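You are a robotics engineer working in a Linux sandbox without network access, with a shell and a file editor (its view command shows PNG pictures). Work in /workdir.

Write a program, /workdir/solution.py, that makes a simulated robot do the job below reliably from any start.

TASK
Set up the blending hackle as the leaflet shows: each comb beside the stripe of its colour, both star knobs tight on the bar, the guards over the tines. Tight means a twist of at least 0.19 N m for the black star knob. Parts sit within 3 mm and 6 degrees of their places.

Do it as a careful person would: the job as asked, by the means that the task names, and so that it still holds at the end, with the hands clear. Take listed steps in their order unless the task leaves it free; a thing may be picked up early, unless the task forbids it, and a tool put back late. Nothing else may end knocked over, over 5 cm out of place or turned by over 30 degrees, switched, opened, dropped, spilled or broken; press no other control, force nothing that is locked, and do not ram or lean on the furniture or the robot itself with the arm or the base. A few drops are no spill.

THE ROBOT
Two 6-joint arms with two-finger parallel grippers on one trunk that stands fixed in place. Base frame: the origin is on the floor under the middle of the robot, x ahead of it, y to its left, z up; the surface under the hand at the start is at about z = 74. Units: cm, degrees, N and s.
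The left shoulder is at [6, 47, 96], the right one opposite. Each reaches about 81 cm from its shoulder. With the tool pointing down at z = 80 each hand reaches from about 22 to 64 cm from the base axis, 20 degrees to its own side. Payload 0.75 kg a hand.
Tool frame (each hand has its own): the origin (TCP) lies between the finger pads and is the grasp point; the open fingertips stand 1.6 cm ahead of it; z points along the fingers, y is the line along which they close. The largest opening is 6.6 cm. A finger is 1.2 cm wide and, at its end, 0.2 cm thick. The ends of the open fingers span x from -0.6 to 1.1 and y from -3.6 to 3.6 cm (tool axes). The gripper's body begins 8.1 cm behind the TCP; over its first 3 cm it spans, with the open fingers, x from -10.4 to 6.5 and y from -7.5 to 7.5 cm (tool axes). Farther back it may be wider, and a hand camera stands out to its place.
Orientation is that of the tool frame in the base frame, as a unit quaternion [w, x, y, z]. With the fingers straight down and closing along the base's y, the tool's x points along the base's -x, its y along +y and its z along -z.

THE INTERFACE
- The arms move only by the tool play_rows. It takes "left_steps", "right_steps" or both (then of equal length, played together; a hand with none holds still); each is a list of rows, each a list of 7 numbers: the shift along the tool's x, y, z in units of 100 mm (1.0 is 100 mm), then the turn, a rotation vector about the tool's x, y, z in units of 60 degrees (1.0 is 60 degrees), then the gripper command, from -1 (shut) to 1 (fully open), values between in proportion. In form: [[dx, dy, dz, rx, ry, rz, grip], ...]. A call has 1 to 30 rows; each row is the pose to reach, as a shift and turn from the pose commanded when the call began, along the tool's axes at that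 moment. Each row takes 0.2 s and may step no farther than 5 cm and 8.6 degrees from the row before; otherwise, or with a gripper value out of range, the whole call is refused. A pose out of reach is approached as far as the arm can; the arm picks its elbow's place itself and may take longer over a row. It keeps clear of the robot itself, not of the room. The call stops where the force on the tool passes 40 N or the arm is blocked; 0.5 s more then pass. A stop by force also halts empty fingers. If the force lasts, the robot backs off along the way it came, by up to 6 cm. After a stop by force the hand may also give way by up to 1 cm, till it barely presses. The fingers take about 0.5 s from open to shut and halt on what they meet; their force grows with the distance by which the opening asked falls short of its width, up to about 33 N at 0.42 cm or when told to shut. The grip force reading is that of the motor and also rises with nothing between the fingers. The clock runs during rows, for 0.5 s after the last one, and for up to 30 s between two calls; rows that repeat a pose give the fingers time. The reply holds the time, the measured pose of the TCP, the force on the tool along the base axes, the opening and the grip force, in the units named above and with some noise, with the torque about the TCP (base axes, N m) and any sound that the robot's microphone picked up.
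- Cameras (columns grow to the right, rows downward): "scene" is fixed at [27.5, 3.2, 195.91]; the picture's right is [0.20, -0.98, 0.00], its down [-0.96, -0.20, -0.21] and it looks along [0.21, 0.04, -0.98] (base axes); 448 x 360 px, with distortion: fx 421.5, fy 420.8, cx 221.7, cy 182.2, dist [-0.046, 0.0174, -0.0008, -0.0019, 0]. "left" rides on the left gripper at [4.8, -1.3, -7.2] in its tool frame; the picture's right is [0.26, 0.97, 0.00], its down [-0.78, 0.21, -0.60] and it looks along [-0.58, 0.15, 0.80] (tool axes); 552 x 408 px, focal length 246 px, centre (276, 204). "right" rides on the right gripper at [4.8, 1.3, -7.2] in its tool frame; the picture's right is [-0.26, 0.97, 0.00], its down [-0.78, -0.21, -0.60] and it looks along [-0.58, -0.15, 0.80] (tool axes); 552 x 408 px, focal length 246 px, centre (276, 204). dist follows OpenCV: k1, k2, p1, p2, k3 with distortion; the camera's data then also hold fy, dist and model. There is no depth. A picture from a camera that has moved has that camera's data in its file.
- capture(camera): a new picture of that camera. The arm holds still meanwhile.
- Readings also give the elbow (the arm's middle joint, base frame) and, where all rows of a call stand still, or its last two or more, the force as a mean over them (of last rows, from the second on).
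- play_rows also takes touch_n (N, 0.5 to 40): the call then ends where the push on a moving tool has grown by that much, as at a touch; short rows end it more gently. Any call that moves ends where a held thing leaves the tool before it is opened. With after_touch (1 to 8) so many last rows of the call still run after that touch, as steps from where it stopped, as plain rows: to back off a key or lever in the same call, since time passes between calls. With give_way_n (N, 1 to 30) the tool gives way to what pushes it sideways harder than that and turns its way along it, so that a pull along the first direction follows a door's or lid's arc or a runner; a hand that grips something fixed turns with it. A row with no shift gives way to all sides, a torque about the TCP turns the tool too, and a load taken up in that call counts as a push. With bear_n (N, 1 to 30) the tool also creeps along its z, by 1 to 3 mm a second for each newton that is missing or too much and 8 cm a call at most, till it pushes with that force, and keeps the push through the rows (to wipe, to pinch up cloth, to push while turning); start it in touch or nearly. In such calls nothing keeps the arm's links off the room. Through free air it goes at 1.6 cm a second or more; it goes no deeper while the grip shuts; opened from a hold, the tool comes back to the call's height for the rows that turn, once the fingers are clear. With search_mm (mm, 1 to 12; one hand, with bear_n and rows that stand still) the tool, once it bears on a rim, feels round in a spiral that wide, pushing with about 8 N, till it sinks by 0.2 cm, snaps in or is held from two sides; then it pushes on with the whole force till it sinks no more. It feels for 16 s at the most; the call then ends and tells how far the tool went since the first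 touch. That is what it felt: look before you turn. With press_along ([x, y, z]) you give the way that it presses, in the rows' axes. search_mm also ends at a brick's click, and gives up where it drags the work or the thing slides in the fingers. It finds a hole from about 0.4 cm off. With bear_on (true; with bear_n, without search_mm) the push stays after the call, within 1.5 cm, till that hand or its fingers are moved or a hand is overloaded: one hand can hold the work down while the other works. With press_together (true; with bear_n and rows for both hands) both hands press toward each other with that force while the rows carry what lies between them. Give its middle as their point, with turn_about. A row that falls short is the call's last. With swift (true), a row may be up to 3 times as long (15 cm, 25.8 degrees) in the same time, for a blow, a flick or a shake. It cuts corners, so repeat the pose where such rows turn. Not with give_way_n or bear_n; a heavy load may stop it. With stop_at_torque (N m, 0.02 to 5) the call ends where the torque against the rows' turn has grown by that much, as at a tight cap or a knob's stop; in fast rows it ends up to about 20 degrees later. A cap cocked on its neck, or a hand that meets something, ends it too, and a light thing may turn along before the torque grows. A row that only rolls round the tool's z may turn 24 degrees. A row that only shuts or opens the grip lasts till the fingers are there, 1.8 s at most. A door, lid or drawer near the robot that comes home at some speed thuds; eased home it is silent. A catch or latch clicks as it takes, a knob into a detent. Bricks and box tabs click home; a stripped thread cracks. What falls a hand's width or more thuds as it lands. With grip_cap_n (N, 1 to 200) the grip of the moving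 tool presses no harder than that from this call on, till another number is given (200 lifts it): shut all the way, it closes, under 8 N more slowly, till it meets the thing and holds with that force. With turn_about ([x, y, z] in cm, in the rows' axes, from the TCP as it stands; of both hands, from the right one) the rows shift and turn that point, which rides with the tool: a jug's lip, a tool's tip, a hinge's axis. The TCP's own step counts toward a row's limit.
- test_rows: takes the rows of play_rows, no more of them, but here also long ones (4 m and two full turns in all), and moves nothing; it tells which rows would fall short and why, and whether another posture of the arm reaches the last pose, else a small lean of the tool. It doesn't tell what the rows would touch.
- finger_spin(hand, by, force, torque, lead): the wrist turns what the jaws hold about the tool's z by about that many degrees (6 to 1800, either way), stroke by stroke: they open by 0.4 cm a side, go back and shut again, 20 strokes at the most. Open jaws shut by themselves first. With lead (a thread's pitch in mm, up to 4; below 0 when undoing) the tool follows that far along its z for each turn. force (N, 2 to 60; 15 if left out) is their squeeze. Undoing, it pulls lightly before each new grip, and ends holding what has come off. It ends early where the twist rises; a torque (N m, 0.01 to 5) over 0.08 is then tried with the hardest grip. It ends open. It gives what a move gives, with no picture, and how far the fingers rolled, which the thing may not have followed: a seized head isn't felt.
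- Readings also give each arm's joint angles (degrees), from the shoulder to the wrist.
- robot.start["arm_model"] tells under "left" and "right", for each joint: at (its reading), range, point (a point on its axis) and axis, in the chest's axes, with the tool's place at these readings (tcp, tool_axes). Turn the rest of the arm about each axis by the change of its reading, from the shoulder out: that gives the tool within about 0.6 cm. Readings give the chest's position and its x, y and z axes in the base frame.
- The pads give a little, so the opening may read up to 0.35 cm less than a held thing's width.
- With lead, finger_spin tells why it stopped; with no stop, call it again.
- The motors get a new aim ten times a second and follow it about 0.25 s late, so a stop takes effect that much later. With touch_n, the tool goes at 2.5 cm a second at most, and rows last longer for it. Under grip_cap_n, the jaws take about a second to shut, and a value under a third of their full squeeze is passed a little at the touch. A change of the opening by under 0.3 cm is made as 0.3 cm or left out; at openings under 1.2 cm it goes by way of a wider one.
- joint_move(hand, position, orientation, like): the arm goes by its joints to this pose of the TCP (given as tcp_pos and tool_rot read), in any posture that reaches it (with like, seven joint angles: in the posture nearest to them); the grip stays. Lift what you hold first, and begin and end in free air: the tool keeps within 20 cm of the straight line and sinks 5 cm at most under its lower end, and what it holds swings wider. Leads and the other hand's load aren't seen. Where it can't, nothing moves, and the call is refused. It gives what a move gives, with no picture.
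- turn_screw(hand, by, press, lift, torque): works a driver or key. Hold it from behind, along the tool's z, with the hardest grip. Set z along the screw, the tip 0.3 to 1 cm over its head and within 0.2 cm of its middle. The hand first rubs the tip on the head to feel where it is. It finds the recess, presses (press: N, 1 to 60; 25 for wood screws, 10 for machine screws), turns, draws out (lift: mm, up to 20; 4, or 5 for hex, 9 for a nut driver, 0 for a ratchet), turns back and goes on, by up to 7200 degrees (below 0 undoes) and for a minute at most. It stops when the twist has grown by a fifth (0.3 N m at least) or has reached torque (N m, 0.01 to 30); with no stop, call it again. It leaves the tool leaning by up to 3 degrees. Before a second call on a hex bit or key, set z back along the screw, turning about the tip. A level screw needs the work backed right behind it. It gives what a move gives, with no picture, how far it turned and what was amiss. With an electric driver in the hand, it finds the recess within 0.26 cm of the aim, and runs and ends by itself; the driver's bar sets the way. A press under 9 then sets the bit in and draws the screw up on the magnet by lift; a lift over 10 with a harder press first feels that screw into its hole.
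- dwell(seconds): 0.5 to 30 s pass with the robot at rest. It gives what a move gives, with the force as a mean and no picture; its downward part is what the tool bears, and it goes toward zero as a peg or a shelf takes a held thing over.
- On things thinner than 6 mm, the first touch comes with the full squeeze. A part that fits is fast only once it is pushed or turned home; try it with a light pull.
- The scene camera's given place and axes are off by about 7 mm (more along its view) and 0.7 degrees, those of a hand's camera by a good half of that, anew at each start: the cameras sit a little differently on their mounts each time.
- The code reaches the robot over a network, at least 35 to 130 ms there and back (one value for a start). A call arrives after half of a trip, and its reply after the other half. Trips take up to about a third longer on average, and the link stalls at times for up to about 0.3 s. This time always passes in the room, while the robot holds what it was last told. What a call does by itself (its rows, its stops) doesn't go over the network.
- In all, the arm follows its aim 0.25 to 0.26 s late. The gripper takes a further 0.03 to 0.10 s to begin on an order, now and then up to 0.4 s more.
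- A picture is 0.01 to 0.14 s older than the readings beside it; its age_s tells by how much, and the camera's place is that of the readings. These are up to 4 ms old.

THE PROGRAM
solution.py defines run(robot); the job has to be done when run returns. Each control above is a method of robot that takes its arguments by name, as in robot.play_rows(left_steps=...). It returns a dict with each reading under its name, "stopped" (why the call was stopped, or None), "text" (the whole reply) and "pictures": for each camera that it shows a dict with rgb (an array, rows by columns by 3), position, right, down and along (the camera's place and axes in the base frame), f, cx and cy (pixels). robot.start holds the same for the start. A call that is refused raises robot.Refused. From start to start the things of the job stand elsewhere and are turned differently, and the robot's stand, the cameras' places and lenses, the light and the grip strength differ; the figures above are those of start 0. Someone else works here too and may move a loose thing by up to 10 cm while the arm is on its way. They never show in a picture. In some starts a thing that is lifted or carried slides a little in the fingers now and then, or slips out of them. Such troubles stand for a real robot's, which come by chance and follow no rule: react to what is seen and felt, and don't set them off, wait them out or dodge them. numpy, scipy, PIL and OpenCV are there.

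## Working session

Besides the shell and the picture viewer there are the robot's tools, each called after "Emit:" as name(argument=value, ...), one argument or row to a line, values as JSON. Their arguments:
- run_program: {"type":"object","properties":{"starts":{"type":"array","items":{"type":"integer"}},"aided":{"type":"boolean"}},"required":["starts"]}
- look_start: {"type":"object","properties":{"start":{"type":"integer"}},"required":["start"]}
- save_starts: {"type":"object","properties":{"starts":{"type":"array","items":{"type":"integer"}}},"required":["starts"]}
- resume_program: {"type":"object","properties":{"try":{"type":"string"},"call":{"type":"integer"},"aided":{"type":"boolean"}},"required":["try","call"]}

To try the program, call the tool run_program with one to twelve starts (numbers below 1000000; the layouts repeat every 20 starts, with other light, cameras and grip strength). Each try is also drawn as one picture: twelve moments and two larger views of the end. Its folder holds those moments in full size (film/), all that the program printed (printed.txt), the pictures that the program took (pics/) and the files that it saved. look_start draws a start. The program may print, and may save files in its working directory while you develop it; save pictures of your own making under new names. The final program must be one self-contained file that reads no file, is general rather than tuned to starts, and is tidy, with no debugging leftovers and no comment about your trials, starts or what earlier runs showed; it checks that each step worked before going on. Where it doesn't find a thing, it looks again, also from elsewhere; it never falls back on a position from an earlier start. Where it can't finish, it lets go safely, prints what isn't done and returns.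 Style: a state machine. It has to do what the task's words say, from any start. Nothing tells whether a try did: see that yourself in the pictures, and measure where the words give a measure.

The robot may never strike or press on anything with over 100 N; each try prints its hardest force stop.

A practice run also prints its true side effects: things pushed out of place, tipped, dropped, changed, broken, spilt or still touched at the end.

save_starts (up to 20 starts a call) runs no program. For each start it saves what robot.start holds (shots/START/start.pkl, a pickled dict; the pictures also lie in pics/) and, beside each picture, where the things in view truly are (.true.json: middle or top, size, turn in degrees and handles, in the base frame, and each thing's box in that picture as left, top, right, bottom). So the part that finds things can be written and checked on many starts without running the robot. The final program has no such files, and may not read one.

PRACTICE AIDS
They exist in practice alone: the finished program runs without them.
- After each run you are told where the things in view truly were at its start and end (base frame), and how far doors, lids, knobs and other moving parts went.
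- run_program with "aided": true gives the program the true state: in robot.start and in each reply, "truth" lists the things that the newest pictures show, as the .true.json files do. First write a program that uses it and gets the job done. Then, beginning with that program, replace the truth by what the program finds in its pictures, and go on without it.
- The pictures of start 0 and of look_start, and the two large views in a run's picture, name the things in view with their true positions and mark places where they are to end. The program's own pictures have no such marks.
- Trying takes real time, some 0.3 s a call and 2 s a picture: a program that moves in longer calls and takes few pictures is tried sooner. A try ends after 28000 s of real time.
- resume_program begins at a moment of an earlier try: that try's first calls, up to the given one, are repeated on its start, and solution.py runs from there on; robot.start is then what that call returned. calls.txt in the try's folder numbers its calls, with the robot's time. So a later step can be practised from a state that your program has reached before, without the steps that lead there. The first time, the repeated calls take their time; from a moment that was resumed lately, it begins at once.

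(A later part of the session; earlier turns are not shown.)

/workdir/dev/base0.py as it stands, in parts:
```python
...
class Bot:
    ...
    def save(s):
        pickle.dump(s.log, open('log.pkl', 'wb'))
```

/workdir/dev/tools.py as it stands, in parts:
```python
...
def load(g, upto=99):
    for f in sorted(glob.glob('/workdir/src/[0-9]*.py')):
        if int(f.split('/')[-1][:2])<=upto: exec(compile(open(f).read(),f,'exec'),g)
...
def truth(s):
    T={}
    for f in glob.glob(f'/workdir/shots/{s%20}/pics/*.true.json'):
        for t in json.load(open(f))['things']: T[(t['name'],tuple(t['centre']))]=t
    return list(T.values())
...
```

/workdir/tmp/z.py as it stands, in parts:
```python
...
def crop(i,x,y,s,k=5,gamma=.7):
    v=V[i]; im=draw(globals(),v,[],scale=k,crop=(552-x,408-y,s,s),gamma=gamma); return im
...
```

```bash
cd /workdir && cat src/40_parts.py dev/common.py dev/hooks.py
```

```text
# ------------------------------------------------------------------ the parts

RED_CHANNEL, GREEN_CHANNEL = np.array([1.0, 0, 0]), np.array([0, 1.0, 0])
WARM = np.array([1.0, 0, -1.0])

# The block's frame: origin in the middle of its top, x along it, the blue stripe towards +y.
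BLOCK_TOP, BLOCK_LENGTH, BLOCK_WIDTH = 77.6, 29.0, 9.6
POCKET_X, POCKET_Y, POCKET_DEPTH = (-6.75, -2.25, 2.25, 6.75), 1.7, 1.2
STUD_X, STUD_TOP, STRIPE_Y = 12.2, 2.1, 3.76
BLOCK_ROWS = [(0, 0, BLOCK_LENGTH, BLOCK_WIDTH, RED_CHANNEL, 1), (0, STRIPE_Y, 17.56, 0.88, RED_CHANNEL, -1),
              (0, -STRIPE_Y, 17.56, 0.88, GREEN_CHANNEL, -1),
              *[(x, y, 4.1, 1.91, RED_CHANNEL, -1) for x in POCKET_X for y in (POCKET_Y, -POCKET_Y)]]
TRAY_TOP, TRAY_FLOOR, TRAY_SIZE, TRAY_RIM = 75.3, 74.6, np.array([33.9, 26.0]), 0.52


def block_model(eye):
    return np.vstack([rectangle_rows(x, y, 0, length, width, colour, eye, sign)
                      for x, y, length, width, colour, sign in BLOCK_ROWS])


def tray_model(eye):
    (length, width), rim = TRAY_SIZE, TRAY_RIM
    outer = outline_rows([box(length, width, TABLE - TRAY_TOP, 0)], eye, WARM)
    rows = [outer]
    for axis, side in itertools.product((0, 1), (1, -1)):
        inward, half = -side * np.eye(3)[axis], np.r_[TRAY_SIZE / 2 - rim, 0]
        middle, along = -inward * half, np.eye(3)[1 - axis] * half
        middle[2] = TRAY_FLOOR - TRAY_TOP if inward @ (eye - middle) > 0 else 0
        rows.append(edge_rows(middle - along, middle + along, inward, WARM, eye))
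    return np.vstack(rows)


def search_block(views):
    plan = Plan((16, -36), (78, 32), 0.4)
    top = [(0, 0, BLOCK_LENGTH, BLOCK_WIDTH, 1.0), (0, STRIPE_Y, 18, 0.9, -1), (0, -STRIPE_Y, 18, 0.9, -1)]
    around = [(0, 0, BLOCK_LENGTH + 6, BLOCK_WIDTH + 6, 1.0), (0, 0, BLOCK_LENGTH, BLOCK_WIDTH, -1.0)]
    layers = [(plan.layer(views, "wood", BLOCK_TOP), top), (plan.layer(views, "table", BLOCK_TOP), around),
              (plan.layer(views, "blue", BLOCK_TOP), [(0, STRIPE_Y, 18, 0.9, 4)]),
              (plan.layer(views, "red", BLOCK_TOP), [(0, -STRIPE_Y, 18, 0.9, 4)])]
    return [flat(x, y, BLOCK_TOP, yaw) for _, x, y, yaw in plan.search(layers, np.arange(-180, 180, 4), 3)]


def with_blue_left(view, block):
    """The block's pose, turned round if its bluer stripe lies on the wrong side."""
    warmth = []
    for y in (STRIPE_Y, -STRIPE_Y):
        points = apply(block, np.linspace((-8, y, 0), (8, y, 0), 33))
        colours = view.sample(view.rgb, view.project(points))[view.shows(points)] + 8
        warmth.append(np.log(colours[:, 0] / colours[:, 2]).mean() if len(colours) else 0.4)
    return block if warmth[0] < warmth[1] else block @ turn(z=180)


def search_tray(views, side):
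    plan = Plan((15, side * 35 - 35), (85, side * 35 + 35), 0.4)
    length, width = TRAY_SIZE
    rim = [(0, 0, length + 0.6, width + 0.6, 2), (0, 0, length - 1.8, width - 1.8, -2)]
    inner = [(0, 0, length - 2, width - 2, 1), (0, 0, length - 7, width - 7, -1)]
    outer = [(0, 0, length + 6, width + 6, 1), (0, 0, length + 1, width + 1, -1)]
    layers = [(plan.layer(views, shade, TRAY_TOP), shape) for shade, shape in
              (("wood", rim), ("grey", inner), ("table", outer))]
    score, x, y, yaw = plan.search(layers, np.arange(-24, 25, 2))[0]
    return score, flat(x, y, TRAY_TOP, yaw)


# A comb's frame: origin between the tines where the fingertips take it, x along the row of tines.
COMB_GRIP, COMB_HEIGHT = 6.7, 9.2
COMB_COLOURS = {"blue": np.array([0.5, -1.5, 1.0]), "red": np.array([0.8, -1.6, 0.8])}
COMB_CORE = [box(3.76, 1.56, 0.12 - COMB_GRIP, 1.1 - COMB_GRIP), box(3.76, 0.66, 1.09 - COMB_GRIP, 3.1 - COMB_GRIP)]
COMB_BODIES = [box(4.05, 1.85, -COMB_GRIP, 1.25 - COMB_GRIP), box(4.05, 0.95, 1.2 - COMB_GRIP, 3.25 - COMB_GRIP),
               box(3.7, 0.32, 3.25 - COMB_GRIP, COMB_HEIGHT - COMB_GRIP)]


def comb_model(colour):
    def model(eye):
        rows = outline_rows(COMB_CORE, eye, COMB_COLOURS[colour], rounding=0.12, spacing=0.01)
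        enter, leave = COMB_BODIES[2].pierce(eye, rows[:, :3])
        return rows[enter > leave]
    return model


def search_combs(views, colour, low, high, count):
    plan = Plan(low, high, 0.2)
    layer = plan.layer(views, colour, TRAY_FLOOR + 0.3, TRAY_FLOOR + 1.4, TRAY_FLOOR + 2.5)
    shape = [(0, 0, 4, 0.9, 1.0), (0, 0, 4.8, 2.2, -0.15)]
    return [(score, flat(x, y, TRAY_FLOOR + COMB_GRIP, yaw))
            for score, x, y, yaw in plan.search([(layer, shape)], np.arange(0, 180, 10), count, 3.0)]

class S: pass
def begin(robot):
    s = S(); s.robot = robot
    s.arms = s.left, s.right = [Arm(robot, n) for n in ("left", "right")]
    for a in s.arms: a.find_fingers(robot.start["pictures"][a.name])
    s.cal = Calibration(s.arms); s.block = None; s.screens = []; s.balanced = set()
    return s
def look(s, a, p, h, lean):
    a.go(hand_pose(p, h, lean), straight=False); v = a.view()
    if a not in s.balanced: a.balance(v); s.balanced.add(a)
    return v
def see_block(s, v, screens=()):
    wide = (10, 8, 6, 4, 3, 2, 1.5); f = None
    if s.block is not None: f = fit_pose([v], block_model, s.block, [2, 2, 1, 3, 3, 5], wide, screens)
    if f is None or f.share < .7:
        f = best_fit([v], block_model, search_block([v]), [3, 3, 1.5, 4, 4, 8], wide, screens)
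        f = fit_pose([v], block_model, with_blue_left(v, f.pose), [1, 1, 1, 3, 3, 3], (4, 3, 2, 1.5), screens)
    if f.share < .7: LOG('block not seen', f.share); return None
    if s.block is None: s.cal.add('block', flat(*f.pose[:2, 3], BLOCK_TOP, yaw_of(f.pose)))
    p = s.cal.update('block', v, f); s.block = s.cal.place('block')
    LOG('block', p[:3, 3], '%.1f tilt %.1f share %.2f n %d surprise %.1f' % (yaw_of(p), tilt_of(p), f.share, f.count, s.cal.surprise), 'resid', difference(s.block, p))
    return p
def see_tray(s, v, side):
    name = 'tray%d' % side
    g = s.cal.place(name) if name in s.cal.marks else search_tray([v], side)[1]
    f = fit_pose([v], tray_model, g, [3, 3, 1.5, 3, 3, 5], (12, 10, 8, 6, 4, 3, 2, 1.5))
    if f.share < .6:
        f = fit_pose([v], tray_model, search_tray([v], side)[1], [3, 3, 1.5, 3, 3, 5], (10, 8, 6, 4, 3, 2, 1.5))
    if f.share < .6: LOG('tray not seen', f.share); return
    if name not in s.cal.marks: s.cal.add(name, flat(*f.pose[:2, 3], TRAY_TOP, yaw_of(f.pose)))
    p = s.cal.update(name, v, f); LOG(name, p[:3, 3], '%.1f share %.2f surprise %.1f' % (yaw_of(p), f.share, s.cal.surprise))
def survey(s, arms):
    s.V = {}
    for a in arms:
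        k = a.side
        v1 = look(s, a, (29, 35 * k, 108), 0, 10); see_tray(s, v1, k)
        v2 = look(s, a, (42, 45 * k, 108), -90 * k, 0); see_tray(s, v2, k); see_block(s, v2)
        v3 = look(s, a, (36, 14 * k, 106), -90 * k, 5); see_block(s, v3)
        s.V[a.name] = [v1, v2, v3]
        for v in s.V[a.name]: v.move_to(a.pose_at(v.angles) @ a.mount)
        if a is not arms[-1]: a.go(hand_pose((30, 40 * k, 105), 0, 0), straight=False)
def least_lean(a, p, h):
    for lean in range(0, 50, 2):
        if a.reaches(hand_pose(p, h, lean)): return lean
    return None
def tips(a): return (a.pose @ TIPS)[:3, 3]
def reachable(a, P):
    p = (P @ TIPS)[:3, 3]
    for l in range(0, 50):
        Q = shift(*p) @ turn(z=a.bearing(p)) @ turn(y=-l) @ turn(z=-a.bearing(p)) @ shift(*-p) @ P
        if a.reaches(Q): return Q
def find_combs(views, colour):
    out = []
    for sc, g in search_combs(views, colour, (20, 8), (75, 52), 5):
        f = best_fit(views, comb_model(colour), [g, g @ turn(z=25), g @ turn(z=-25)], [1, 1, .2, 1, 1, 25], (6, 4, 3, 2, 1.5))
        LOG(colour, '%.2f' % sc, f.pose[:3, 3], '%.0f share %.2f' % (yaw_of(f.pose), f.share), f.count)
        if sc > .15 and f.share > .3: out.append(f.pose)
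    return out

# ---- dev hooks
import pickle as _pickle, time as _time, traceback as _tb
np.set_printoptions(linewidth=220, suppress=True, precision=2)
_logf = None
_T0 = _time.time()
VIEWS = []
def LOG(*a):
    global _logf
    if _logf is None: _logf = open(globals().get('LOGNAME', 'log.txt'), 'w')
    print(*a, file=_logf, flush=True)
class Recorder:
    def __init__(s, robot):
        s._r = robot; s.start = robot.start; s.Refused = robot.Refused; s.n = 0
        s._f = open('replies.pkl', 'wb') if getattr(robot, 'replay', False) is not True else None
        s._dump(('start', {}, dict(robot.start)))
    def _dump(s, x):
        if s._f: _pickle.dump(x, s._f); s._f.flush()
    def __getattr__(s, k):
        def call(**kw):
            try: rep = getattr(s._r, k)(**kw)
            except s.Refused as e:
                s._dump((k, kw, str(e))); LOG('REFUSED', k, e); raise
            s.n += 1; s._dump((k, kw, dict(rep)))
            if k not in ('play_rows', 'capture') or rep.get('stopped'): LOG('#%d' % s.n, k, {a: b for a, b in kw.items() if 'steps' not in a}, rep['text'].split('\n')[0][:400])
            elif 'sound' in rep['text'] or 'heard' in rep['text']: LOG('#%d' % s.n, 'SOUND', [l for l in rep['text'].split('\n') if 'sound' in l or 'heard' in l])
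            return rep
        return call
_trace, _view, _grip = Arm.trace, Arm.view, Arm.grip
def _trace2(s, path, free=True, **o):
    r = _trace(s, path, free, **o); want = s.pose_at(path[-1]); tip = (s.pose @ TIPS)[:3, 3]
    LOG('  #%d t%.0f' % (s.robot.n, s.reply['clock']), s.name[0], 'rows', len(path), 'tip', tip, 'miss', tip - (want @ TIPS)[:3, 3], 'dq', s.angles - path[-1], 'w', s.width, 'F', s.reply[s.name + '_contact_force'], '' if free else 'push %s' % s.push())
    return r
def _view2(s, picture=None):
    v = _view(s, picture); v.n = s.robot.n; v.width = s.width; VIEWS.append(v); LOG('  #%d view' % v.n, s.name[0], 'V%d' % (len(VIEWS) - 1)); return v
def _grip2(s, *a, **k):
    r = _grip(s, *a, **k); LOG('  #%d grip' % s.robot.n, s.name[0], a, k, '->', s.width, s.reply[s.name + '_grip_force']); return r
Arm.trace, Arm.view, Arm.grip = _trace2, _view2, _grip2
_run = run
def run(robot):
    r = Recorder(robot)
    try: _run(r)
    except Exception as e:
        if type(e).__name__ == 'EndOfReplay': raise
        LOG(_tb.format_exc()); print('EXC', repr(e))
    LOG('real time %.0f' % (_time.time() - _T0))
```

```bash
cd /workdir && cat dev/ex9.py dev/ex10.py dev/tools.py dev/show.py tmp/kdim.py dev/rel.py dev/mont.py
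```

```text
def run(robot):
    s = begin(robot); a = s.right
    survey(s, [a])
    k = min((1, -1), key=lambda k: a.distance(apply(s.block, (k * STUD_X, 0, 0))))
    at = lambda P, z: apply(P, (k * STUD_X, 0, z))
    goal = np.array([32.0, -12.5])
    d = unit(goal - at(s.block, 0)[:2]); h = np.degrees(np.arctan2(d[1], d[0])) + 90
    HP = lambda p, lean: hand_pose(p, h, lean, a.bearing(p))
    lean = next(l for l in range(0, 40, 2) if a.reaches(HP(at(s.block, .3), l))) + 2
    LOG('heading', h, 'lean', lean)
    a.go(HP(at(s.block, 6), lean), straight=False); P = see_block(s, a.view())
    if P is None: P = s.block
    a.order = 3.5
    a.go(HP(at(P, 3), lean), HP(at(P, .3), lean), speed=1)
    a.grip(0, 4); a.view()
    z = (a.pose @ TIPS)[2, 3]; F = np.zeros(3)
    for step in range(20):
        p = (a.pose @ TIPS)[:3, 3]; left = goal - p[:2]
        if left @ d < 1: break
        F = np.r_[F[:2], 8]
        nxt = np.r_[p[:2] + unit(left) * (2 if step > 1 else 1), z]
        if not a.go(HP(nxt, lean), speed=1, free=False, push=F): break
        F = a.push(); LOG('moved', (a.pose @ TIPS)[:3, 3] - p)
        if step % 3 == 0: a.view()
    a.go(HP((a.pose @ TIPS)[:3, 3], lean), free=False)
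    a.grip(3, 3)
    a.go(HP((a.pose @ TIPS)[:3, 3] + [0, 0, 9], lean)); a.grip(OPEN); see_block(s, a.view())
    a.go(hand_pose((30, -40, 105), 0, 0), straight=False)

def run(robot):
    s = begin(robot); a = s.left
    survey(s, [a])
    combs = {c: find_combs(s.V['left'][:2], c) for c in ('blue', 'red')}
    k = min((1, -1), key=lambda k: a.distance(apply(s.block, (k * STUD_X, 0, 0))))
    placed = []
    for n, (colour, px, tilt) in enumerate([(c, x, (i + j) % 2) for j, c in enumerate(('blue', 'red')) for i, x in enumerate(POCKET_X) if a.distance(apply(s.block, (k * x, 0, 0))) < 63.5]):
        LOG('=====', colour, px, tilt)
        slot = shift(k * px, POCKET_Y * (1 if colour == 'blue' else -1), COMB_GRIP - POCKET_DEPTH) @ turn(z=0 if k < 0 else 180)
        out = np.sign(slot[1, 3]) * -k
        lean = next(l for l in range(0, 40, 2) if a.reaches(s.block @ slot @ shift(z=2) @ hand_pose((0, 0, 0), 0, l))) + 2
        G = hand_pose((0, 0, 0), 0, lean)
        combs[colour].sort(key=lambda c: a.distance(c[:3, 3])); c = combs[colour].pop(0)
        if abs(wrap(yaw_of(c) - a.bearing(c[:3, 3]))) > 90: c = c @ turn(z=180)
        M = comb_model(colour); UP = lambda z: shift(z=z)
        a.order = 3.5
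        a.go(reachable(a, UP(11) @ c @ G), reachable(a, UP(4) @ c @ shift(x=-lean / 10) @ G), straight=False)
        v = a.view(); f = best_fit([v], M, [c], [1, 1, .15, 1.5, 1.5, 15], (14, 10, 6, 4, 3, 2, 1.5))
        LOG('comb', difference(c, f.pose), 'share %.2f' % f.share, f.count); c = flat(*f.pose[:3, 3], yaw_of(f.pose))
        a.order = 1.8
        a.go(reachable(a, UP(3) @ c @ G), reachable(a, c @ G), speed=1.5); a.grip(0, 3)
        hold = hold0 = inverse(a.pose) @ c
        a.go(reachable(a, UP(12) @ c @ G))
        def see_held(v, screens=()):
            f = fit_pose([v], M, a.pose @ hold, [.15, .1, .2, 3, 5, 3], (12, 8, 6, 4, 3, 2, 1.5), screens, prior=a.pose @ hold0)
            h = inverse(a.pose) @ f.pose
            LOG('held', difference(inverse(G), h), 'foot', apply(G @ h, (0, 0, -COMB_GRIP)), 'share %.2f' % f.share, f.count); return h
        hold = see_held(a.view())
        a.go(reachable(a, UP(12) @ s.block @ slot @ inverse(hold)), straight=False)
        corner = shift(-2.0, out * .9, -COMB_GRIP)
        def at(B, x, y, z, t): return B @ slot @ shift(x, -out * y, z) @ corner @ turn(x=-out * 7 * t, y=-4 * t) @ inverse(corner) @ inverse(hold)
        a.go(at(s.block, .3 * tilt, .3 * tilt, 2.2, tilt), speed=2)
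        def both():
            v = a.view(); sc = [(s.block @ p, COMB_BODIES) for p in placed]
            h = see_held(v)
            B = see_block(s, v, sc + [(a.pose @ h, COMB_BODIES)])
            LOG('comb in slot', difference(B @ slot @ shift(z=-COMB_GRIP), a.pose @ h @ shift(z=-COMB_GRIP)) if B is not None else None)
            return h, s.block if B is None else B
        hold, B = both()
        if tilt:
            a.go(at(B, .3, .3, .9, 1), speed=.5, free=False); both()
            a.go(at(B, -.2, -.2, .85, 1), speed=.3, free=False); both()
            a.go(at(B, -.15, -.15, .75, 0), at(B, 0, 0, .4, 0), at(B, 0, 0, -.15, 0), speed=.4, free=False); both()
        else:
            a.go(at(B, 0, 0, 1.45, 0), speed=.5); both()
            a.go(at(B, 0, 0, -.15, 0), speed=.4, free=False); both()
        a.grip(1.5, 3); placed.append(slot)
        a.go(reachable(a, UP(4) @ a.pose), reachable(a, UP(8) @ a.pose)); a.grip(4); a.view()
    a.go(hand_pose((30, 40, 105), 0, 0), straight=False)
import sys, glob, pickle, json
sys.path.insert(0,'/workdir/dev')
import numpy as np
np.set_printoptions(linewidth=200,suppress=True,precision=2)
def load(g, upto=99):
    for f in sorted(glob.glob('/workdir/src/[0-9]*.py')):
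        if int(f.split('/')[-1][:2])<=upto: exec(compile(open(f).read(),f,'exec'),g)
def draw(g, view, items, scale=2, crop=None, rot=True, gamma=1.0):
    """items: (pose, rows or model, colour)"""
    cv2=g['cv2']
    im=cv2.resize((255*(np.clip(view.rgb,0,255)/255)**gamma).astype('u1'),None,fx=scale,fy=scale,interpolation=cv2.INTER_CUBIC)
    allp=[]
    for it in items:
        pose,model,col=it[:3]; screens=it[3] if len(it)>3 else ()
        rows=model(g['apply'](g['inverse'](pose),view.eye)) if callable(model) else np.array(model,float)
        P=g['apply'](pose,rows[:,:3])
        if callable(model): P=P[view.shows(P,screens)]
        px=view.project(P); allp.append(px)
        for u in (px+.5)*scale-.5:
            if abs(u).max()<5000: cv2.circle(im,(int(u[0]*16),int(u[1]*16)),int(16*(1 if scale<4 else 1.5)),col,-1,cv2.LINE_AA,4)
    if crop is not None:
        if np.isscalar(crop):
            c=np.vstack(allp).mean(0) if len(np.vstack(allp)) else view.centre; crop=(c[0],c[1],crop,crop)
        w,h=int(crop[2]*scale),int(crop[3]*scale)
        im=cv2.getRectSubPix(im,(w,h),(float(round(crop[0]*scale)),float(round(crop[1]*scale))))
    return im[::-1,::-1].copy() if rot else im
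def sheet(ims,cols,out='/workdir/tmp/a.png',labels=None):
    import cv2
    h=max(i.shape[0] for i in ims); w=max(i.shape[1] for i in ims)
    W=np.zeros(((len(ims)+cols-1)//cols*h,cols*w,3),'u1')
    for k,i in enumerate(ims):
        i=np.ascontiguousarray(i)
        if labels: cv2.putText(i,str(labels[k]),(3,14),0,.5,(255,255,0),1,cv2.LINE_AA)
        W[k//cols*h:k//cols*h+i.shape[0],k%cols*w:k%cols*w+i.shape[1]]=i
    cv2.imwrite(out,W[...,::-1])
def replies(run):
    f=open(f'/workdir/runs/{run}/replies.pkl','rb'); out=[]
    while True:
        try: out.append(pickle.load(f))
        except (EOFError,pickle.UnpicklingError): return out
class EndOfReplay(Exception): pass
class Replay:
    replay=True
    class Refused(Exception): pass
    def __init__(s,run,upto=None): s.log=replies(run)[:upto and upto+1]; s.start=s.log[0][2]; s.i=0
    def __getattr__(s,k):
        def call(**kw):
            s.i+=1
            if s.i>=len(s.log) or s.log[s.i][0]!=k: raise EndOfReplay(s.i,k)
            if isinstance(s.log[s.i][2],str): raise s.Refused(s.log[s.i][2])
            return s.log[s.i][2]
        return call
def truth(s):
    T={}
    for f in glob.glob(f'/workdir/shots/{s%20}/pics/*.true.json'):
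        for t in json.load(open(f))['things']: T[(t['name'],tuple(t['centre']))]=t
    return list(T.values())
def pics(g,run):
    """all views of a recorded run, with finger-calibrated but otherwise raw arms"""
    r=Replay(run); arms={h:g['Arm'](r,h) for h in('left','right')}; out=[]
    for h,a in arms.items(): a.find_fingers(r.start['pictures'][h])
    for n,(k,kw,rep) in enumerate(r.log):
        if isinstance(rep,str): continue
        if 'left_tcp_pos' in rep:
            for a in arms.values(): a.read(rep)
        for c,p in rep.get('pictures',{}).items():
            if c in arms: v=arms[c].view(p); v.n=n; v.width=arms[c].width; out.append(v)
    return arms,out
def oldpics(g,run):
    """views from a run's pics folder (open fingers assumed)"""
    import cv2
    class R: pass
    r=R(); r.start=pickle.load(open('/workdir/shots/0/start.pkl','rb')); arms={h:g['Arm'](r,h) for h in('left','right')}; out=[]
    for f in sorted(glob.glob(f'/workdir/runs/{run}/pics/*.png')):
        n,h=f.split('/')[-1][:-4].split('_')
        if h not in arms: continue
        p=json.load(open(f[:-3]+'json')); p['rgb']=cv2.imread(f)[...,::-1]; a=arms[h]
        if n=='000': a.find_fingers(p)
        a.angles=g['backward'](a.shoulder,g['frame'](np.array([p['right'],p['down'],p['along']]).T,p['position'])@g['inverse'](g['CAMERAS'][h]))
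        v=a.view(p); v.n=int(n); out.append(v)
    return arms,out
def shades(v,rot=True):
    S=lambda n:(v.shade(n)[...,None]+1)/2
    im=S('red')*[255,0,0]+S('blue')*[0,80,255]+S('wood')*[230,170,40]+S('table')*[0,150,0]+S('grey')*[150,150,150]
    im=np.clip(im*(1-S('black'))*(.4+.6*S('free')),0,255).astype('u1'); return im[::-1,::-1].copy() if rot else im
def refine(g,model,P,obs,sigma,reach=2,its=4,prior=None,screens=(),spacing=None):
    """model(P)->model(eye); obs: list of [views,pose]; refines P and the poses"""
    G=type('G',(),g); P=np.array(P,float); n=len(P); P0=P.copy(); prior=np.ones(n)*.3 if prior is None else np.array(prior); pri=[o[1] for o in obs]
    ap,mv,inv=g['apply'],g['moved'],g['inverse']
    for it in range(its):
        H=np.diag(1/prior**2); b0=-(P-P0)/prior**2; sh=[]; rs=[]; ms=[model(P+1e-4*e) for e in np.eye(n)]; m0=model(P)
        for o,p0 in zip(obs,pri):
            sc=o[2] if len(o)>2 else screens
            f=g['fit_pose'](o[0],m0,o[1],sigma,(reach,reach),sc,prior=p0); o[1]=f.pose; sh.append(f.share); J=[];r=[]
            for v in o[0]:
                eye=ap(inv(f.pose),v.eye); rows=m0(eye); others=[m(eye) for m in ms]
                if len(rows)==0 or any(len(x)!=len(rows) for x in others): continue
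                near=[x[np.linalg.norm(x[None,:,:3]-rows[:,None,:3],axis=2).argmin(1)] for x in others]
                k=v.shows(ap(f.pose,rows[:,:3]),sc)
                if not k.any(): continue
                px,nn,off,fo=g['match_edges'](v,f.pose,rows[k],reach,5)
                ch=[v.project(ap(mv(f.pose,1e-4*s),rows[k,:3]))-px for s in np.eye(6)]+[v.project(ap(f.pose,x[k,:3]))-px for x in near]
                J.append(np.einsum('knd,nd->nk',1e4*np.array(ch),nn)[fo]); r.append(off[fo])
            if not J: continue
            J=np.vstack(J); r=np.concatenate(r); w=2/(1+(r/(reach/3))**2); rs.append(r)
            A=J.T@(J*w[:,None]); b=J.T@(w*r); S=np.array(sigma,float); A[:6,:6]+=np.diag(1/S**2); b[:6]-=g['difference'](p0,f.pose)/S**2
            Ai=np.linalg.inv(A[:6,:6]); H=H+A[6:,6:]-A[6:,:6]@Ai@A[:6,6:]; b0=b0+b[6:]-A[6:,:6]@Ai@b[:6]
        P=P+np.linalg.solve(H,b0)
    print(P.round(3).tolist(),'+-',np.sqrt(np.diag(np.linalg.inv(H))).round(3).tolist(),'share',np.round(np.percentile(sh,[0,25,50]),2),'med %.3f'%np.median(abs(np.concatenate(rs))))
    return P
def balanced(g,run):
    arms,V=oldpics(g,run)
    for a in arms.values():
        vs=[v for v in V if v.arm is a and v.n]; a.balance(vs[0])
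        for v in vs[1:]: v.rgb=np.minimum(v.rgb*a.gains,255*a.gains.min()).astype('f4')
    return arms,V
def show(g,run,ns,cols=3,crop=(290,150,270,270),scale=2,gamma=.8):
    arms,V=pics(g,run); V={v.n:v for v in V if v.n}
    sheet([draw(g,V[n],[],scale=scale,crop=crop,gamma=gamma) for n in ns],cols,labels=ns)
import sys; sys.path.insert(0,'/workdir/dev')
from tools import *; load(globals())
show(globals(),sys.argv[1],[int(x) for x in sys.argv[2].split(',')],**eval('dict(%s)'%(sys.argv[3] if len(sys.argv)>3 else '')))
import sys; sys.path.insert(0,'dev')
from tools import *; load(globals())
arms,V=balanced(globals(),'003_start0'); N={v.n:v for v in V if v.n}
def star(P,z,r=None):
    R,half=P[0],P[1]
    p=np.r_[ring(R,z,6,half),ring(R,z,6,-half)]
    return p
def km(P):
    R,half,h0,h1,rh,hole,ch,top=P
    head=Convex(np.r_[star(P,h0),star(P,h1-ch),ring(top,h1,12,15)]); hub=prism(rh,0,h0+.01,12)
    def m(eye):
        return np.vstack([outline_rows([head,hub],eye,-GREY,spacing=.01),circle_rows(0,0,h1,hole,-GREY,12)])
    return m
P0=[1.32,8,.6,1.8,.65,.3,.1,1.15]
obs=[]
for n,pts in ((2,[(325,326),(372,372)]),(4,[(357,302)]),(6,[(237,205),(321,284)]),(9,[(516,243)]),(11,[(393,312)]),(15,[(504,310)])):
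    v=N[n]
    for x,y in pts:
        p=v.on_level((551-x,407-y),76.4)
        f=best_fit([v],km(P0),[flat(p[0],p[1],74.6,w) for w in(0,15,30,45)],[1,1,2,3,3,20],(6,4,3,2,1.5),enough=2)
        print(n,f.pose[:3,3],yaw_of(f.pose).round(),round(f.share,2),f.count); obs.append([[v],f.pose])
P=refine(globals(),km,P0,obs,[1,1,1,3,3,20],prior=[.01,5,.2,.01,.2,.1,.1,.1])
ims=[draw(globals(),o[0][0],[(o[1],km(P),(0,255,0))],scale=5,crop=80,gamma=.6) for o in obs[1:]]
def bm(P):
    B=box(27.2,P[0],-P[1],0)
    return lambda eye: np.vstack([outline_rows([B],eye,GREY,False),crease_rows([B],eye,GREY)]+[circle_rows(k*P[2],0,0,P[3],-GREY,12) for k in(1,-1)])
obs=[]
for n,pts in ((2,[(202,189),(181,377)]),(4,[(182,130),(129,382)]),(15,[(327,165),(377,365)])):
    v=N[n]; a,b=[v.on_level((551-x,407-y),76.5) for x,y in pts]; d=a-b
    f=fit_pose([v],bm([2.3,1.2,12.2,.36]),flat(*(a+b)/2,np.degrees(np.arctan2(d[1],d[0]))),[2,2,2,4,4,4]); print(n,f.share); obs.append([[v],f.pose])
P=refine(globals(),bm,[2.3,1.2,12.2,.36],obs,[2,2,2,4,4,4])
v=N[4]; ims.append(draw(globals(),v,[(obs[1][1],bm(P),(0,255,0))],scale=5,crop=(551-129,407-368,80,80)))
sheet(ims,4)
"""paste 'truly at the end' line on stdin: prints parts in the block frame"""
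import sys,re,numpy as np
for line in sys.stdin:
    T=[(n.strip(),np.array(eval(p)),float(y)) for n,p,y in re.findall(r'([a-z ]+) middle (\[[^]]*\]), turned (-?[\d.]+)',line)]
    B=[t for t in T if 'block' in t[0]]
    if not B: continue
    _,c,y=B[0]; a=np.radians(y); R=np.array([[np.cos(a),np.sin(a),0],[-np.sin(a),np.cos(a),0],[0,0,1]])
    for n,p,w in T: print(n,(R@(p-[c[0],c[1],77.6])).round(2),round((w-y+90)%180-90))
import sys
from PIL import Image, ImageDraw
def mont(files, out, cols=2, scale=1.5, rot=True):
    ims=[Image.open(f).convert('RGB') for f in files]
    w=int(max(i.width for i in ims)*scale); h=int(max(i.height for i in ims)*scale)
    W=Image.new('RGB',(w*cols,h*((len(ims)+cols-1)//cols)))
    for k,(i,f) in enumerate(zip(ims,files)):
        if rot and 'scene' not in f: i=i.rotate(180)
        i=i.resize((int(i.width*scale),int(i.height*scale)),Image.LANCZOS)
        ImageDraw.Draw(i).text((3,3),f.split('/')[-1],fill=(255,255,0))
        W.paste(i,((k%cols)*w,(k//cols)*h))
    W.save(out)
if __name__=='__main__':
    out,cols,scale,rot=sys.argv[1:5]
    mont(sys.argv[5:],out,int(cols),float(scale),int(rot))
```

View /workdir/start0/pics/000_scene.png

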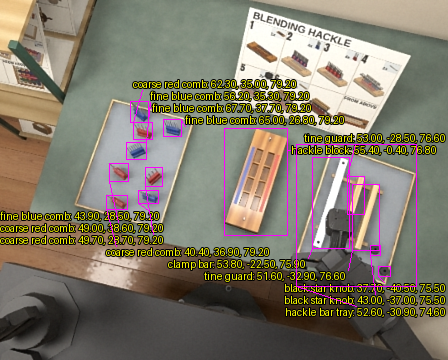

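```bash
cd /workdir && python -c "
import json
d=json.load(open('shots/0/pics/000_scene.true.json'))
for t in (d if isinstance(d,list) else d.get('things',d)): print(t)
"; ls shots/0/pics runs
```

```text
{'name': 'hackle block', 'centre': [55.4, -0.4, 76.8], 'size': [29.4, 10.0, 5.7], 'yaw': -6.0, 'tilt': 0, 'foot_top_z': [74.0, 79.7], 'box': [224, 128, 287, 235]}
{'name': 'fine blue comb', 'centre': [67.7, 37.7, 79.2], 'size': [4.0, 1.8, 9.2], 'yaw': 63.0, 'tilt': 0, 'foot_top_z': [74.6, 83.8], 'box': [130, 101, 148, 122]}
{'name': 'fine blue comb', 'centre': [56.2, 35.3, 79.2], 'size': [4.0, 1.8, 9.2], 'yaw': 127.0, 'tilt': 0, 'foot_top_z': [74.6, 83.8], 'box': [126, 142, 146, 159]}
{'name': 'fine blue comb', 'centre': [43.9, 28.5, 79.2], 'size': [4.0, 1.8, 9.2], 'yaw': -96.0, 'tilt': 0, 'foot_top_z': [74.6, 83.8], 'box': [138, 190, 158, 203]}
{'name': 'fine blue comb', 'centre': [65.0, 26.8, 79.2], 'size': [4.0, 1.8, 9.2], 'yaw': -91.0, 'tilt': 0, 'foot_top_z': [74.6, 83.8], 'box': [163, 119, 181, 136]}
{'name': 'coarse red comb', 'centre': [62.3, 35.0, 79.2], 'size': [4.0, 1.8, 9.2], 'yaw': -95.0, 'tilt': 0, 'foot_top_z': [74.6, 83.8], 'box': [133, 122, 152, 139]}
{'name': 'coarse red comb', 'centre': [49.0, 38.6, 79.2], 'size': [4.0, 1.8, 9.2], 'yaw': -115.0, 'tilt': 0, 'foot_top_z': [74.6, 83.8], 'box': [109, 163, 128, 181]}
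{'name': 'coarse red comb', 'centre': [49.7, 28.7, 79.2], 'size': [4.0, 1.8, 9.2], 'yaw': 145.0, 'tilt': 0, 'foot_top_z': [74.6, 83.8], 'box': [145, 167, 162, 186]}
{'name': 'coarse red comb', 'centre': [40.4, 36.9, 79.2], 'size': [4.0, 1.8, 9.2], 'yaw': 72.0, 'tilt': 0, 'foot_top_z': [74.6, 83.8], 'box': [106, 195, 127, 209]}
{'name': 'clamp bar', 'centre': [53.8, -22.5, 75.9], 'size': [27.2, 2.3, 1.2], 'yaw': -8.0, 'tilt': 0, 'foot_top_z': [75.3, 76.5], 'box': [312, 157, 349, 248]}
{'name': 'tine guard', 'centre': [53.0, -28.5, 76.6], 'size': [19.2, 1.6, 2.6], 'yaw': -8.0, 'tilt': 0, 'foot_top_z': [75.3, 77.9], 'box': [347, 176, 364, 214]}
{'name': 'tine guard', 'centre': [51.6, -32.9, 76.6], 'size': [19.2, 1.6, 2.6], 'yaw': -8.0, 'tilt': 0, 'foot_top_z': [75.3, 77.9], 'box': [352, 184, 379, 250]}
{'name': 'black star knob', 'centre': [37.7, -40.5, 75.5], 'size': [2.6, 2.6, 1.8], 'yaw': 33.0, 'tilt': 3, 'foot_top_z': [74.5, 76.5], 'box': [378, 266, 390, 276]}
{'name': 'black star knob', 'centre': [43.0, -37.0, 75.5], 'size': [2.6, 2.6, 1.8], 'yaw': -30.0, 'tilt': 0, 'foot_top_z': [74.6, 76.4], 'box': [370, 245, 380, 255]}
{'name': 'hackle bar tray', 'centre': [52.6, -30.9, 74.6], 'size': [26.0, 34.0, 1.3], 'yaw': -98.0, 'tilt': 0, 'foot_top_z': [74.0, 75.3], 'box': [296, 144, 416, 286]}
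runs:
002_start7
003_start0
004_start11
004_start9
005_start9
006_start0
006_start8
007_start0
008_start11
009_start0
009_start1
009_start10
009_start13
009_start14
009_start17
009_start4
009_start7
010_start0
010_start4
011_start0
011_start4
012_start0
012_start4
013_start0
013_start4
014_start4
015_start4
015_start9

shots/0/pics:
000_left.json
000_left.png
000_left.true.json
000_right.json
000_right.png
000_right.true.json
000_scene.json
000_scene.png
000_scene.true.json
```

```bash
cd /workdir && python - <<'E'
import sys; sys.path.insert(0,'dev')
from tools import *
for s in range(20):
    T=truth(s); f=lambda n:[t for t in T if n in t['name']]
    o=lambda t:'(%.0f,%.0f,%.1f|%.0f%s)'%(*t['centre'],t['yaw'],'' if t['tilt']<2 else ' t%.0f'%t['tilt'])
    print(s,'B',*map(o,f('block')),'bar',*map(o,f('clamp')),'G',*map(o,f('guard')),'K',*map(o,f('knob')),'T',*map(o,f('tray')), 'combs',len(f('comb'))-len(f('comb tray')),[o(t) for t in f(' comb') if t['tilt']>2 or abs(t['centre'][2]-79.2)>.1])
print(set(t['name'] for s in range(20) for t in truth(s)))
E
ls runs/003_start0/pics
```

```text
0 B (55,-0,76.8|-6) bar (54,-22,75.9|-8) G (53,-28,76.6|-8) (52,-33,76.6|-8) K (38,-40,75.5|33 t3) (43,-37,75.5|-30) T (53,-31,74.6|-98) combs 8 []
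1 B (45,1,76.8|-137) bar (44,-24,75.9|-7) G (43,-30,76.6|-7) (42,-36,76.6|-7) K (34,-39,75.5|44) (38,-41,75.5|30) T (43,34,74.6|-86) (43,-33,74.6|-97) combs 8 ['(43,34,74.6|-86)']
2 B (54,3,76.8|-165) bar (57,-27,75.9|-13) G (63,-32,76.5|170 t4) (54,-38,76.6|-13) K (40,-40,75.5|-103) (58,-44,75.5|-23) T (55,-35,74.6|-103) combs 8 []
3 B (52,1,76.8|-85) bar (51,-25,75.9|2) G (51,-31,76.6|2) (51,-36,76.6|2) K (36,-42,75.5|25 t3) (52,-41,75.5|-4) T (48,34,74.6|-100) (51,-33,74.6|-88) combs 8 ['(48,34,74.6|-100)']
4 B (52,6,76.8|-14) bar (53,-23,75.9|11) G (49,-31,76.6|-6) (44,-36,76.5|178 t3) K (34,-48,75.3|-178 t90) (46,-43,75.5|-156) T (47,32,74.6|-93) (49,-34,74.6|-96) combs 8 ['(47,32,74.6|-93)']
5 B (54,-3,76.8|-175) bar (48,-28,75.9|-1) G (48,-34,76.6|-1) (48,-39,76.6|-1) K (35,-41,75.5|125) (44,-43,75.5|34) T combs 8 []
6 B (47,-3,76.8|-148) bar (51,-26,75.9|-16) G (45,-32,76.6|-9) (44,-38,76.6|-9) K (38,-45,75.5|-47 t3) (42,-43,75.5|-99) T (45,-34,74.6|-99) (43,34,74.6|-100) combs 8 ['(43,34,74.6|-100)']
7 B (51,7,76.8|168) bar (49,-13,74.6|156) G (48,-32,76.6|-1) (48,-38,76.6|-1) K (34,-40,75.5|114) (42,-41,75.5|102) T (48,35,74.6|-95) (48,-35,74.6|-91) combs 8 ['(48,35,74.6|-95)']
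8 B (54,-6,76.8|3) bar (53,-21,75.9|-13) G (57,-31,76.6|-3) (56,-36,76.6|-3) K (42,-44,75.5|-92) (51,-44,75.5|-99 t3) T combs 8 []
9 B (42,4,76.8|-8) bar (40,-25,75.9|0 t3) G (46,-33,76.6|-2) (46,-38,76.6|-2) K (33,-44,75.5|-69) (42,-43,75.5|-32) T (44,35,74.6|-87) (46,-35,74.6|-92) combs 8 ['(44,35,74.6|-87)']
10 B (57,-5,76.8|20) bar (55,-24,75.9|-5) G (54,-30,76.6|-5) (54,-36,76.6|-5) K (60,-44,75.5|128) T combs 8 []
11 B (42,-5,76.8|-29) bar (42,-26,75.9|-5) G (39,-32,76.6|1) (39,-38,76.6|1) K (34,-46,75.5|120) (47,-42,75.5|-111) T (39,35,74.6|-83) (39,-35,74.6|-89) combs 8 ['(39,35,74.6|-83)']
12 B (48,-4,76.8|-148) bar (41,-19,74.6|-169) G (48,-31,76.6|-2) (44,-42,76.6|-5) K (30,-43,75.5|72) (35,-45,75.5|-169) T (45,-39,74.6|-95) (44,29,74.6|-90) combs 8 ['(44,29,74.6|-90)']
13 B (48,-14,76.8|-178) bar (45,-24,75.9|-178) G (48,-33,76.6|5) (49,-38,76.6|5) K (43,-50,75.1|-56 t47) T (48,-36,74.6|-85) (49,26,74.6|-87) combs 8 ['(49,26,74.6|-87)']
14 B (45,-9,76.8|-45) bar (45,-31,75.9|5) G (47,-39,76.6|8) (46,-43,76.6|5) K (34,-48,75.5|-120) (53,-50,75.5|-39) T (46,-40,74.6|-85) (43,24,74.6|-88) combs 8 ['(43,24,74.6|-88)']
15 B (42,-12,76.8|-15) bar (40,-29,75.9|15) G (45,-36,76.6|1) (51,-40,76.5|-8 t3) K (32,-47,75.5|153) (47,-48,75.5|-91) T (43,30,74.6|-99) (46,-38,74.6|-89) combs 8 ['(43,30,74.6|-99)']
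16 B (48,3,76.8|15) bar (46,-22,75.9|7) G (49,-28,76.6|5) (48,-33,76.6|7) K (33,-43,75.5|-5 t4) (50,-40,75.5|45) T (47,-30,74.6|-83) (48,34,74.6|-97) combs 8 ['(48,34,74.6|-97)']
17 B (53,-11,76.8|49) bar (58,-35,75.9|178) G (54,-42,76.6|-11) (49,-47,76.4|-23 t3) K (37,-51,75.5|19 t3) (54,-55,75.5|-160) T (54,-45,74.6|-101) combs 8 []
18 B (51,4,76.8|-21) bar (53,-24,75.9|0) G (53,-30,76.6|0) (57,-36,76.4|163 t3) K (39,-37,75.5|66) (58,-44,75.5|-43) T (53,-32,74.6|-90) combs 8 []
19 B (47,-6,76.8|-155) bar (57,-26,75.9|-175 t3) G (51,-31,76.6|4) (51,-37,76.6|4) K (47,-45,75.5|-19) (59,-44,75.5|112) T (48,33,74.6|-93) (51,-34,74.6|-86) combs 8 ['(48,33,74.6|-93)']
{'clamp bar', 'hackle block', 'tine guard', 'coarse red comb', 'hackle comb tray', 'hackle bar tray', 'fine blue comb', 'black star knob'}
000_left.json
000_left.png
000_right.json
000_right.png
000_scene.json
000_scene.png
002_right.json
002_right.png
004_right.json
004_right.png
006_right.json
006_right.png
009_right.json
009_right.png
011_right.json
011_right.png
015_right.json
015_right.png
017_right.json
017_right.png
020_right.json
020_right.png
025_left.json
025_left.png
027_left.json
027_left.png
030_left.json
030_left.png
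032_left.json
032_left.png
034_left.json
034_left.png
037_left.json
037_left.png
039_left.json
039_left.png
041_left.json
041_left.png
043_scene.json
043_scene.png
```

```bash
cd /workdir && python dev/mont.py tmp/a.png 4 0.62 1 runs/003_start0/pics/0{02,04,06,09,11,15,17,20}_right.png runs/003_start0/pics/0{25,27,30,32,34,37,39,41}_left.png && echo ok
```

```text
ok
```

View /workdir/tmp/a.png

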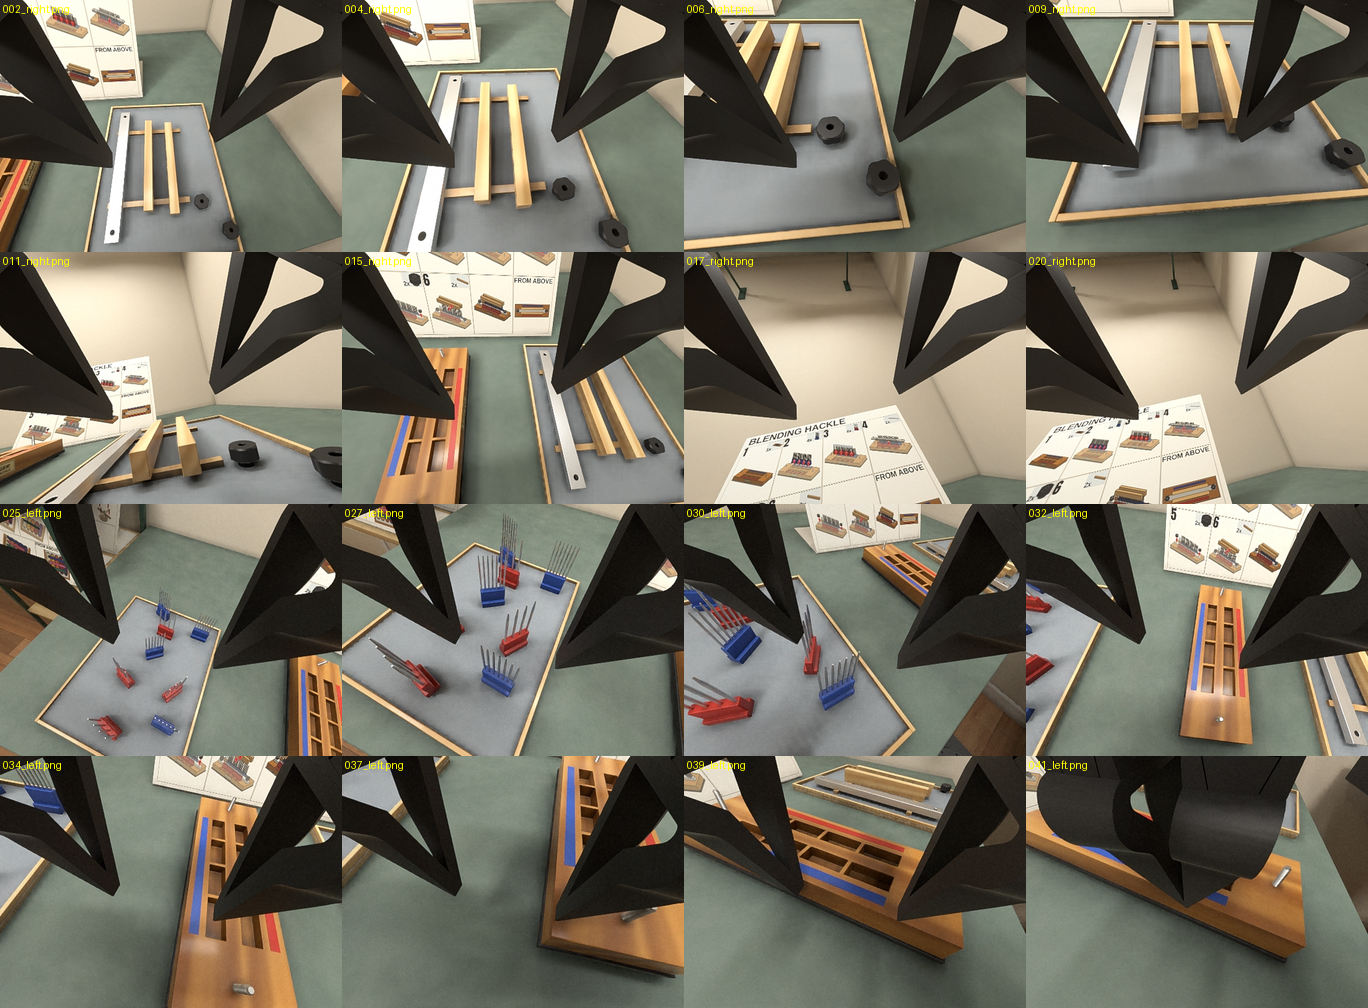

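```bash
cd /workdir && python - <<'E'
from PIL import Image
def c(n,box,s): 
    im=Image.open(f'runs/003_start0/pics/{n}.png').convert('RGB').rotate(180).crop(box); return im.resize((im.width*s,im.height*s),Image.LANCZOS)
a=c('015_right',(100,40,350,130),5); b=c('004_right',(50,10,230,90),5); d=c('011_right',(200,250,420,370),5)
W=Image.new('RGB',(1300,450+400)); W.paste(a,(0,0)); W.paste(b,(0,450)); W.paste(d.crop((0,50,400,450)),(900,450)); W.save('tmp/a.png')
E
```

```text
(no output)
```

View /workdir/tmp/a.png

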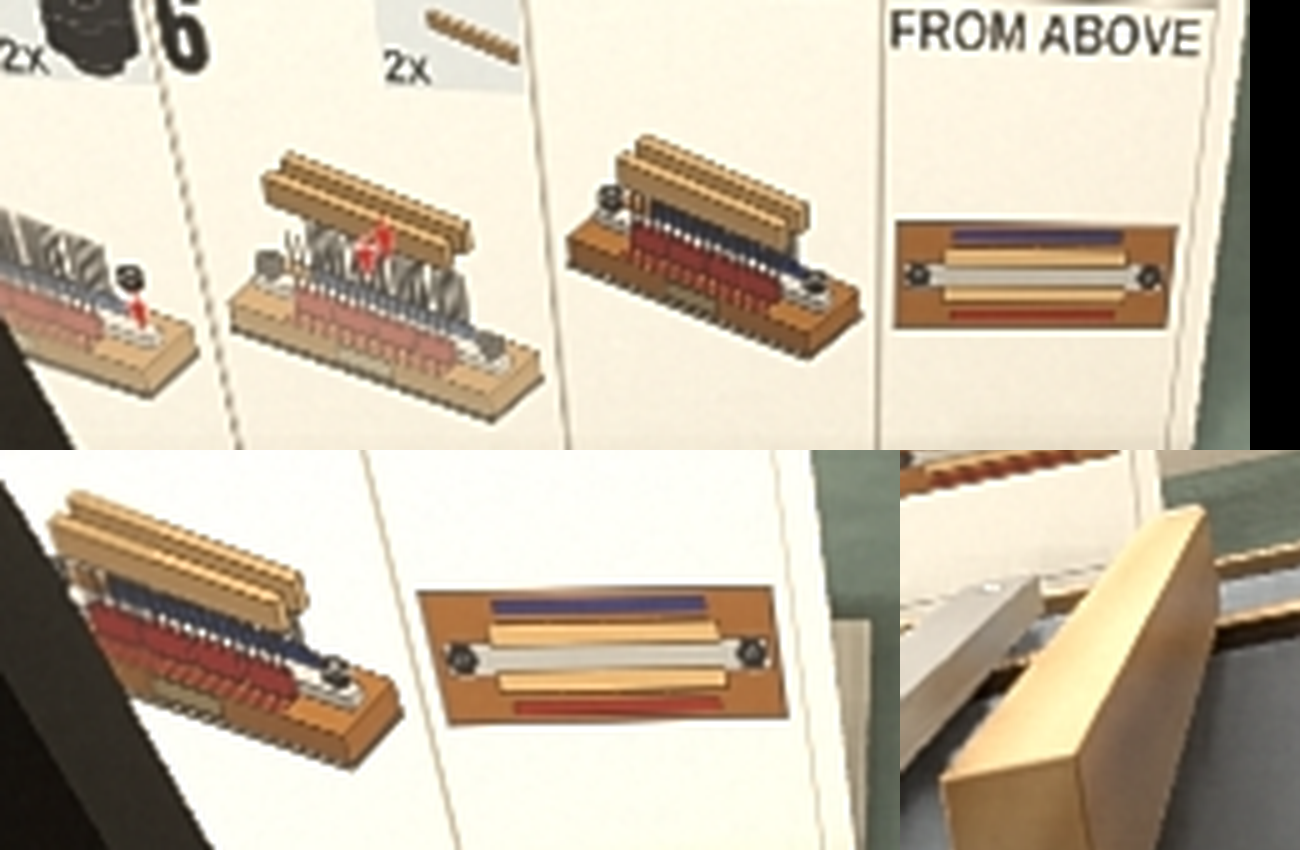

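```bash
cd /workdir && python tmp/kdim.py
```

```text
2 [ 43.36 -36.39  74.93] 24.0 1.0 42
2 [ 37.94 -39.64  74.6 ] 30.0 1.0 42
4 [ 43.01 -36.52  74.72] 27.0 1.0 64
6 [ 43.06 -37.06  74.9 ] 23.0 0.85 72
6 [ 37.65 -40.27  74.72] 32.0 0.77 70
9 [ 37.1  -39.98  74.49] 30.0 0.77 51
11 [ 39.61 -35.72  74.35] 32.0 0.58 48
15 [ 43.22 -35.23  74.21] 22.0 1.0 42
[1.323, 6.349, 0.684, 1.798, 0.49, 0.326, 0.057, 1.232] +- [0.009, 0.604, 0.024, 0.01, 0.04, 0.006, 0.022, 0.016] share [0.57 0.88 0.98] med 0.115
2 0.8764044943820225
4 0.9659090909090909
15 0.8777777777777778
[2.272, 1.2, 12.224, 0.37] +- [0.027, 0.096, 0.03, 0.01] share [0.81 0.84 0.87] med 0.119
```

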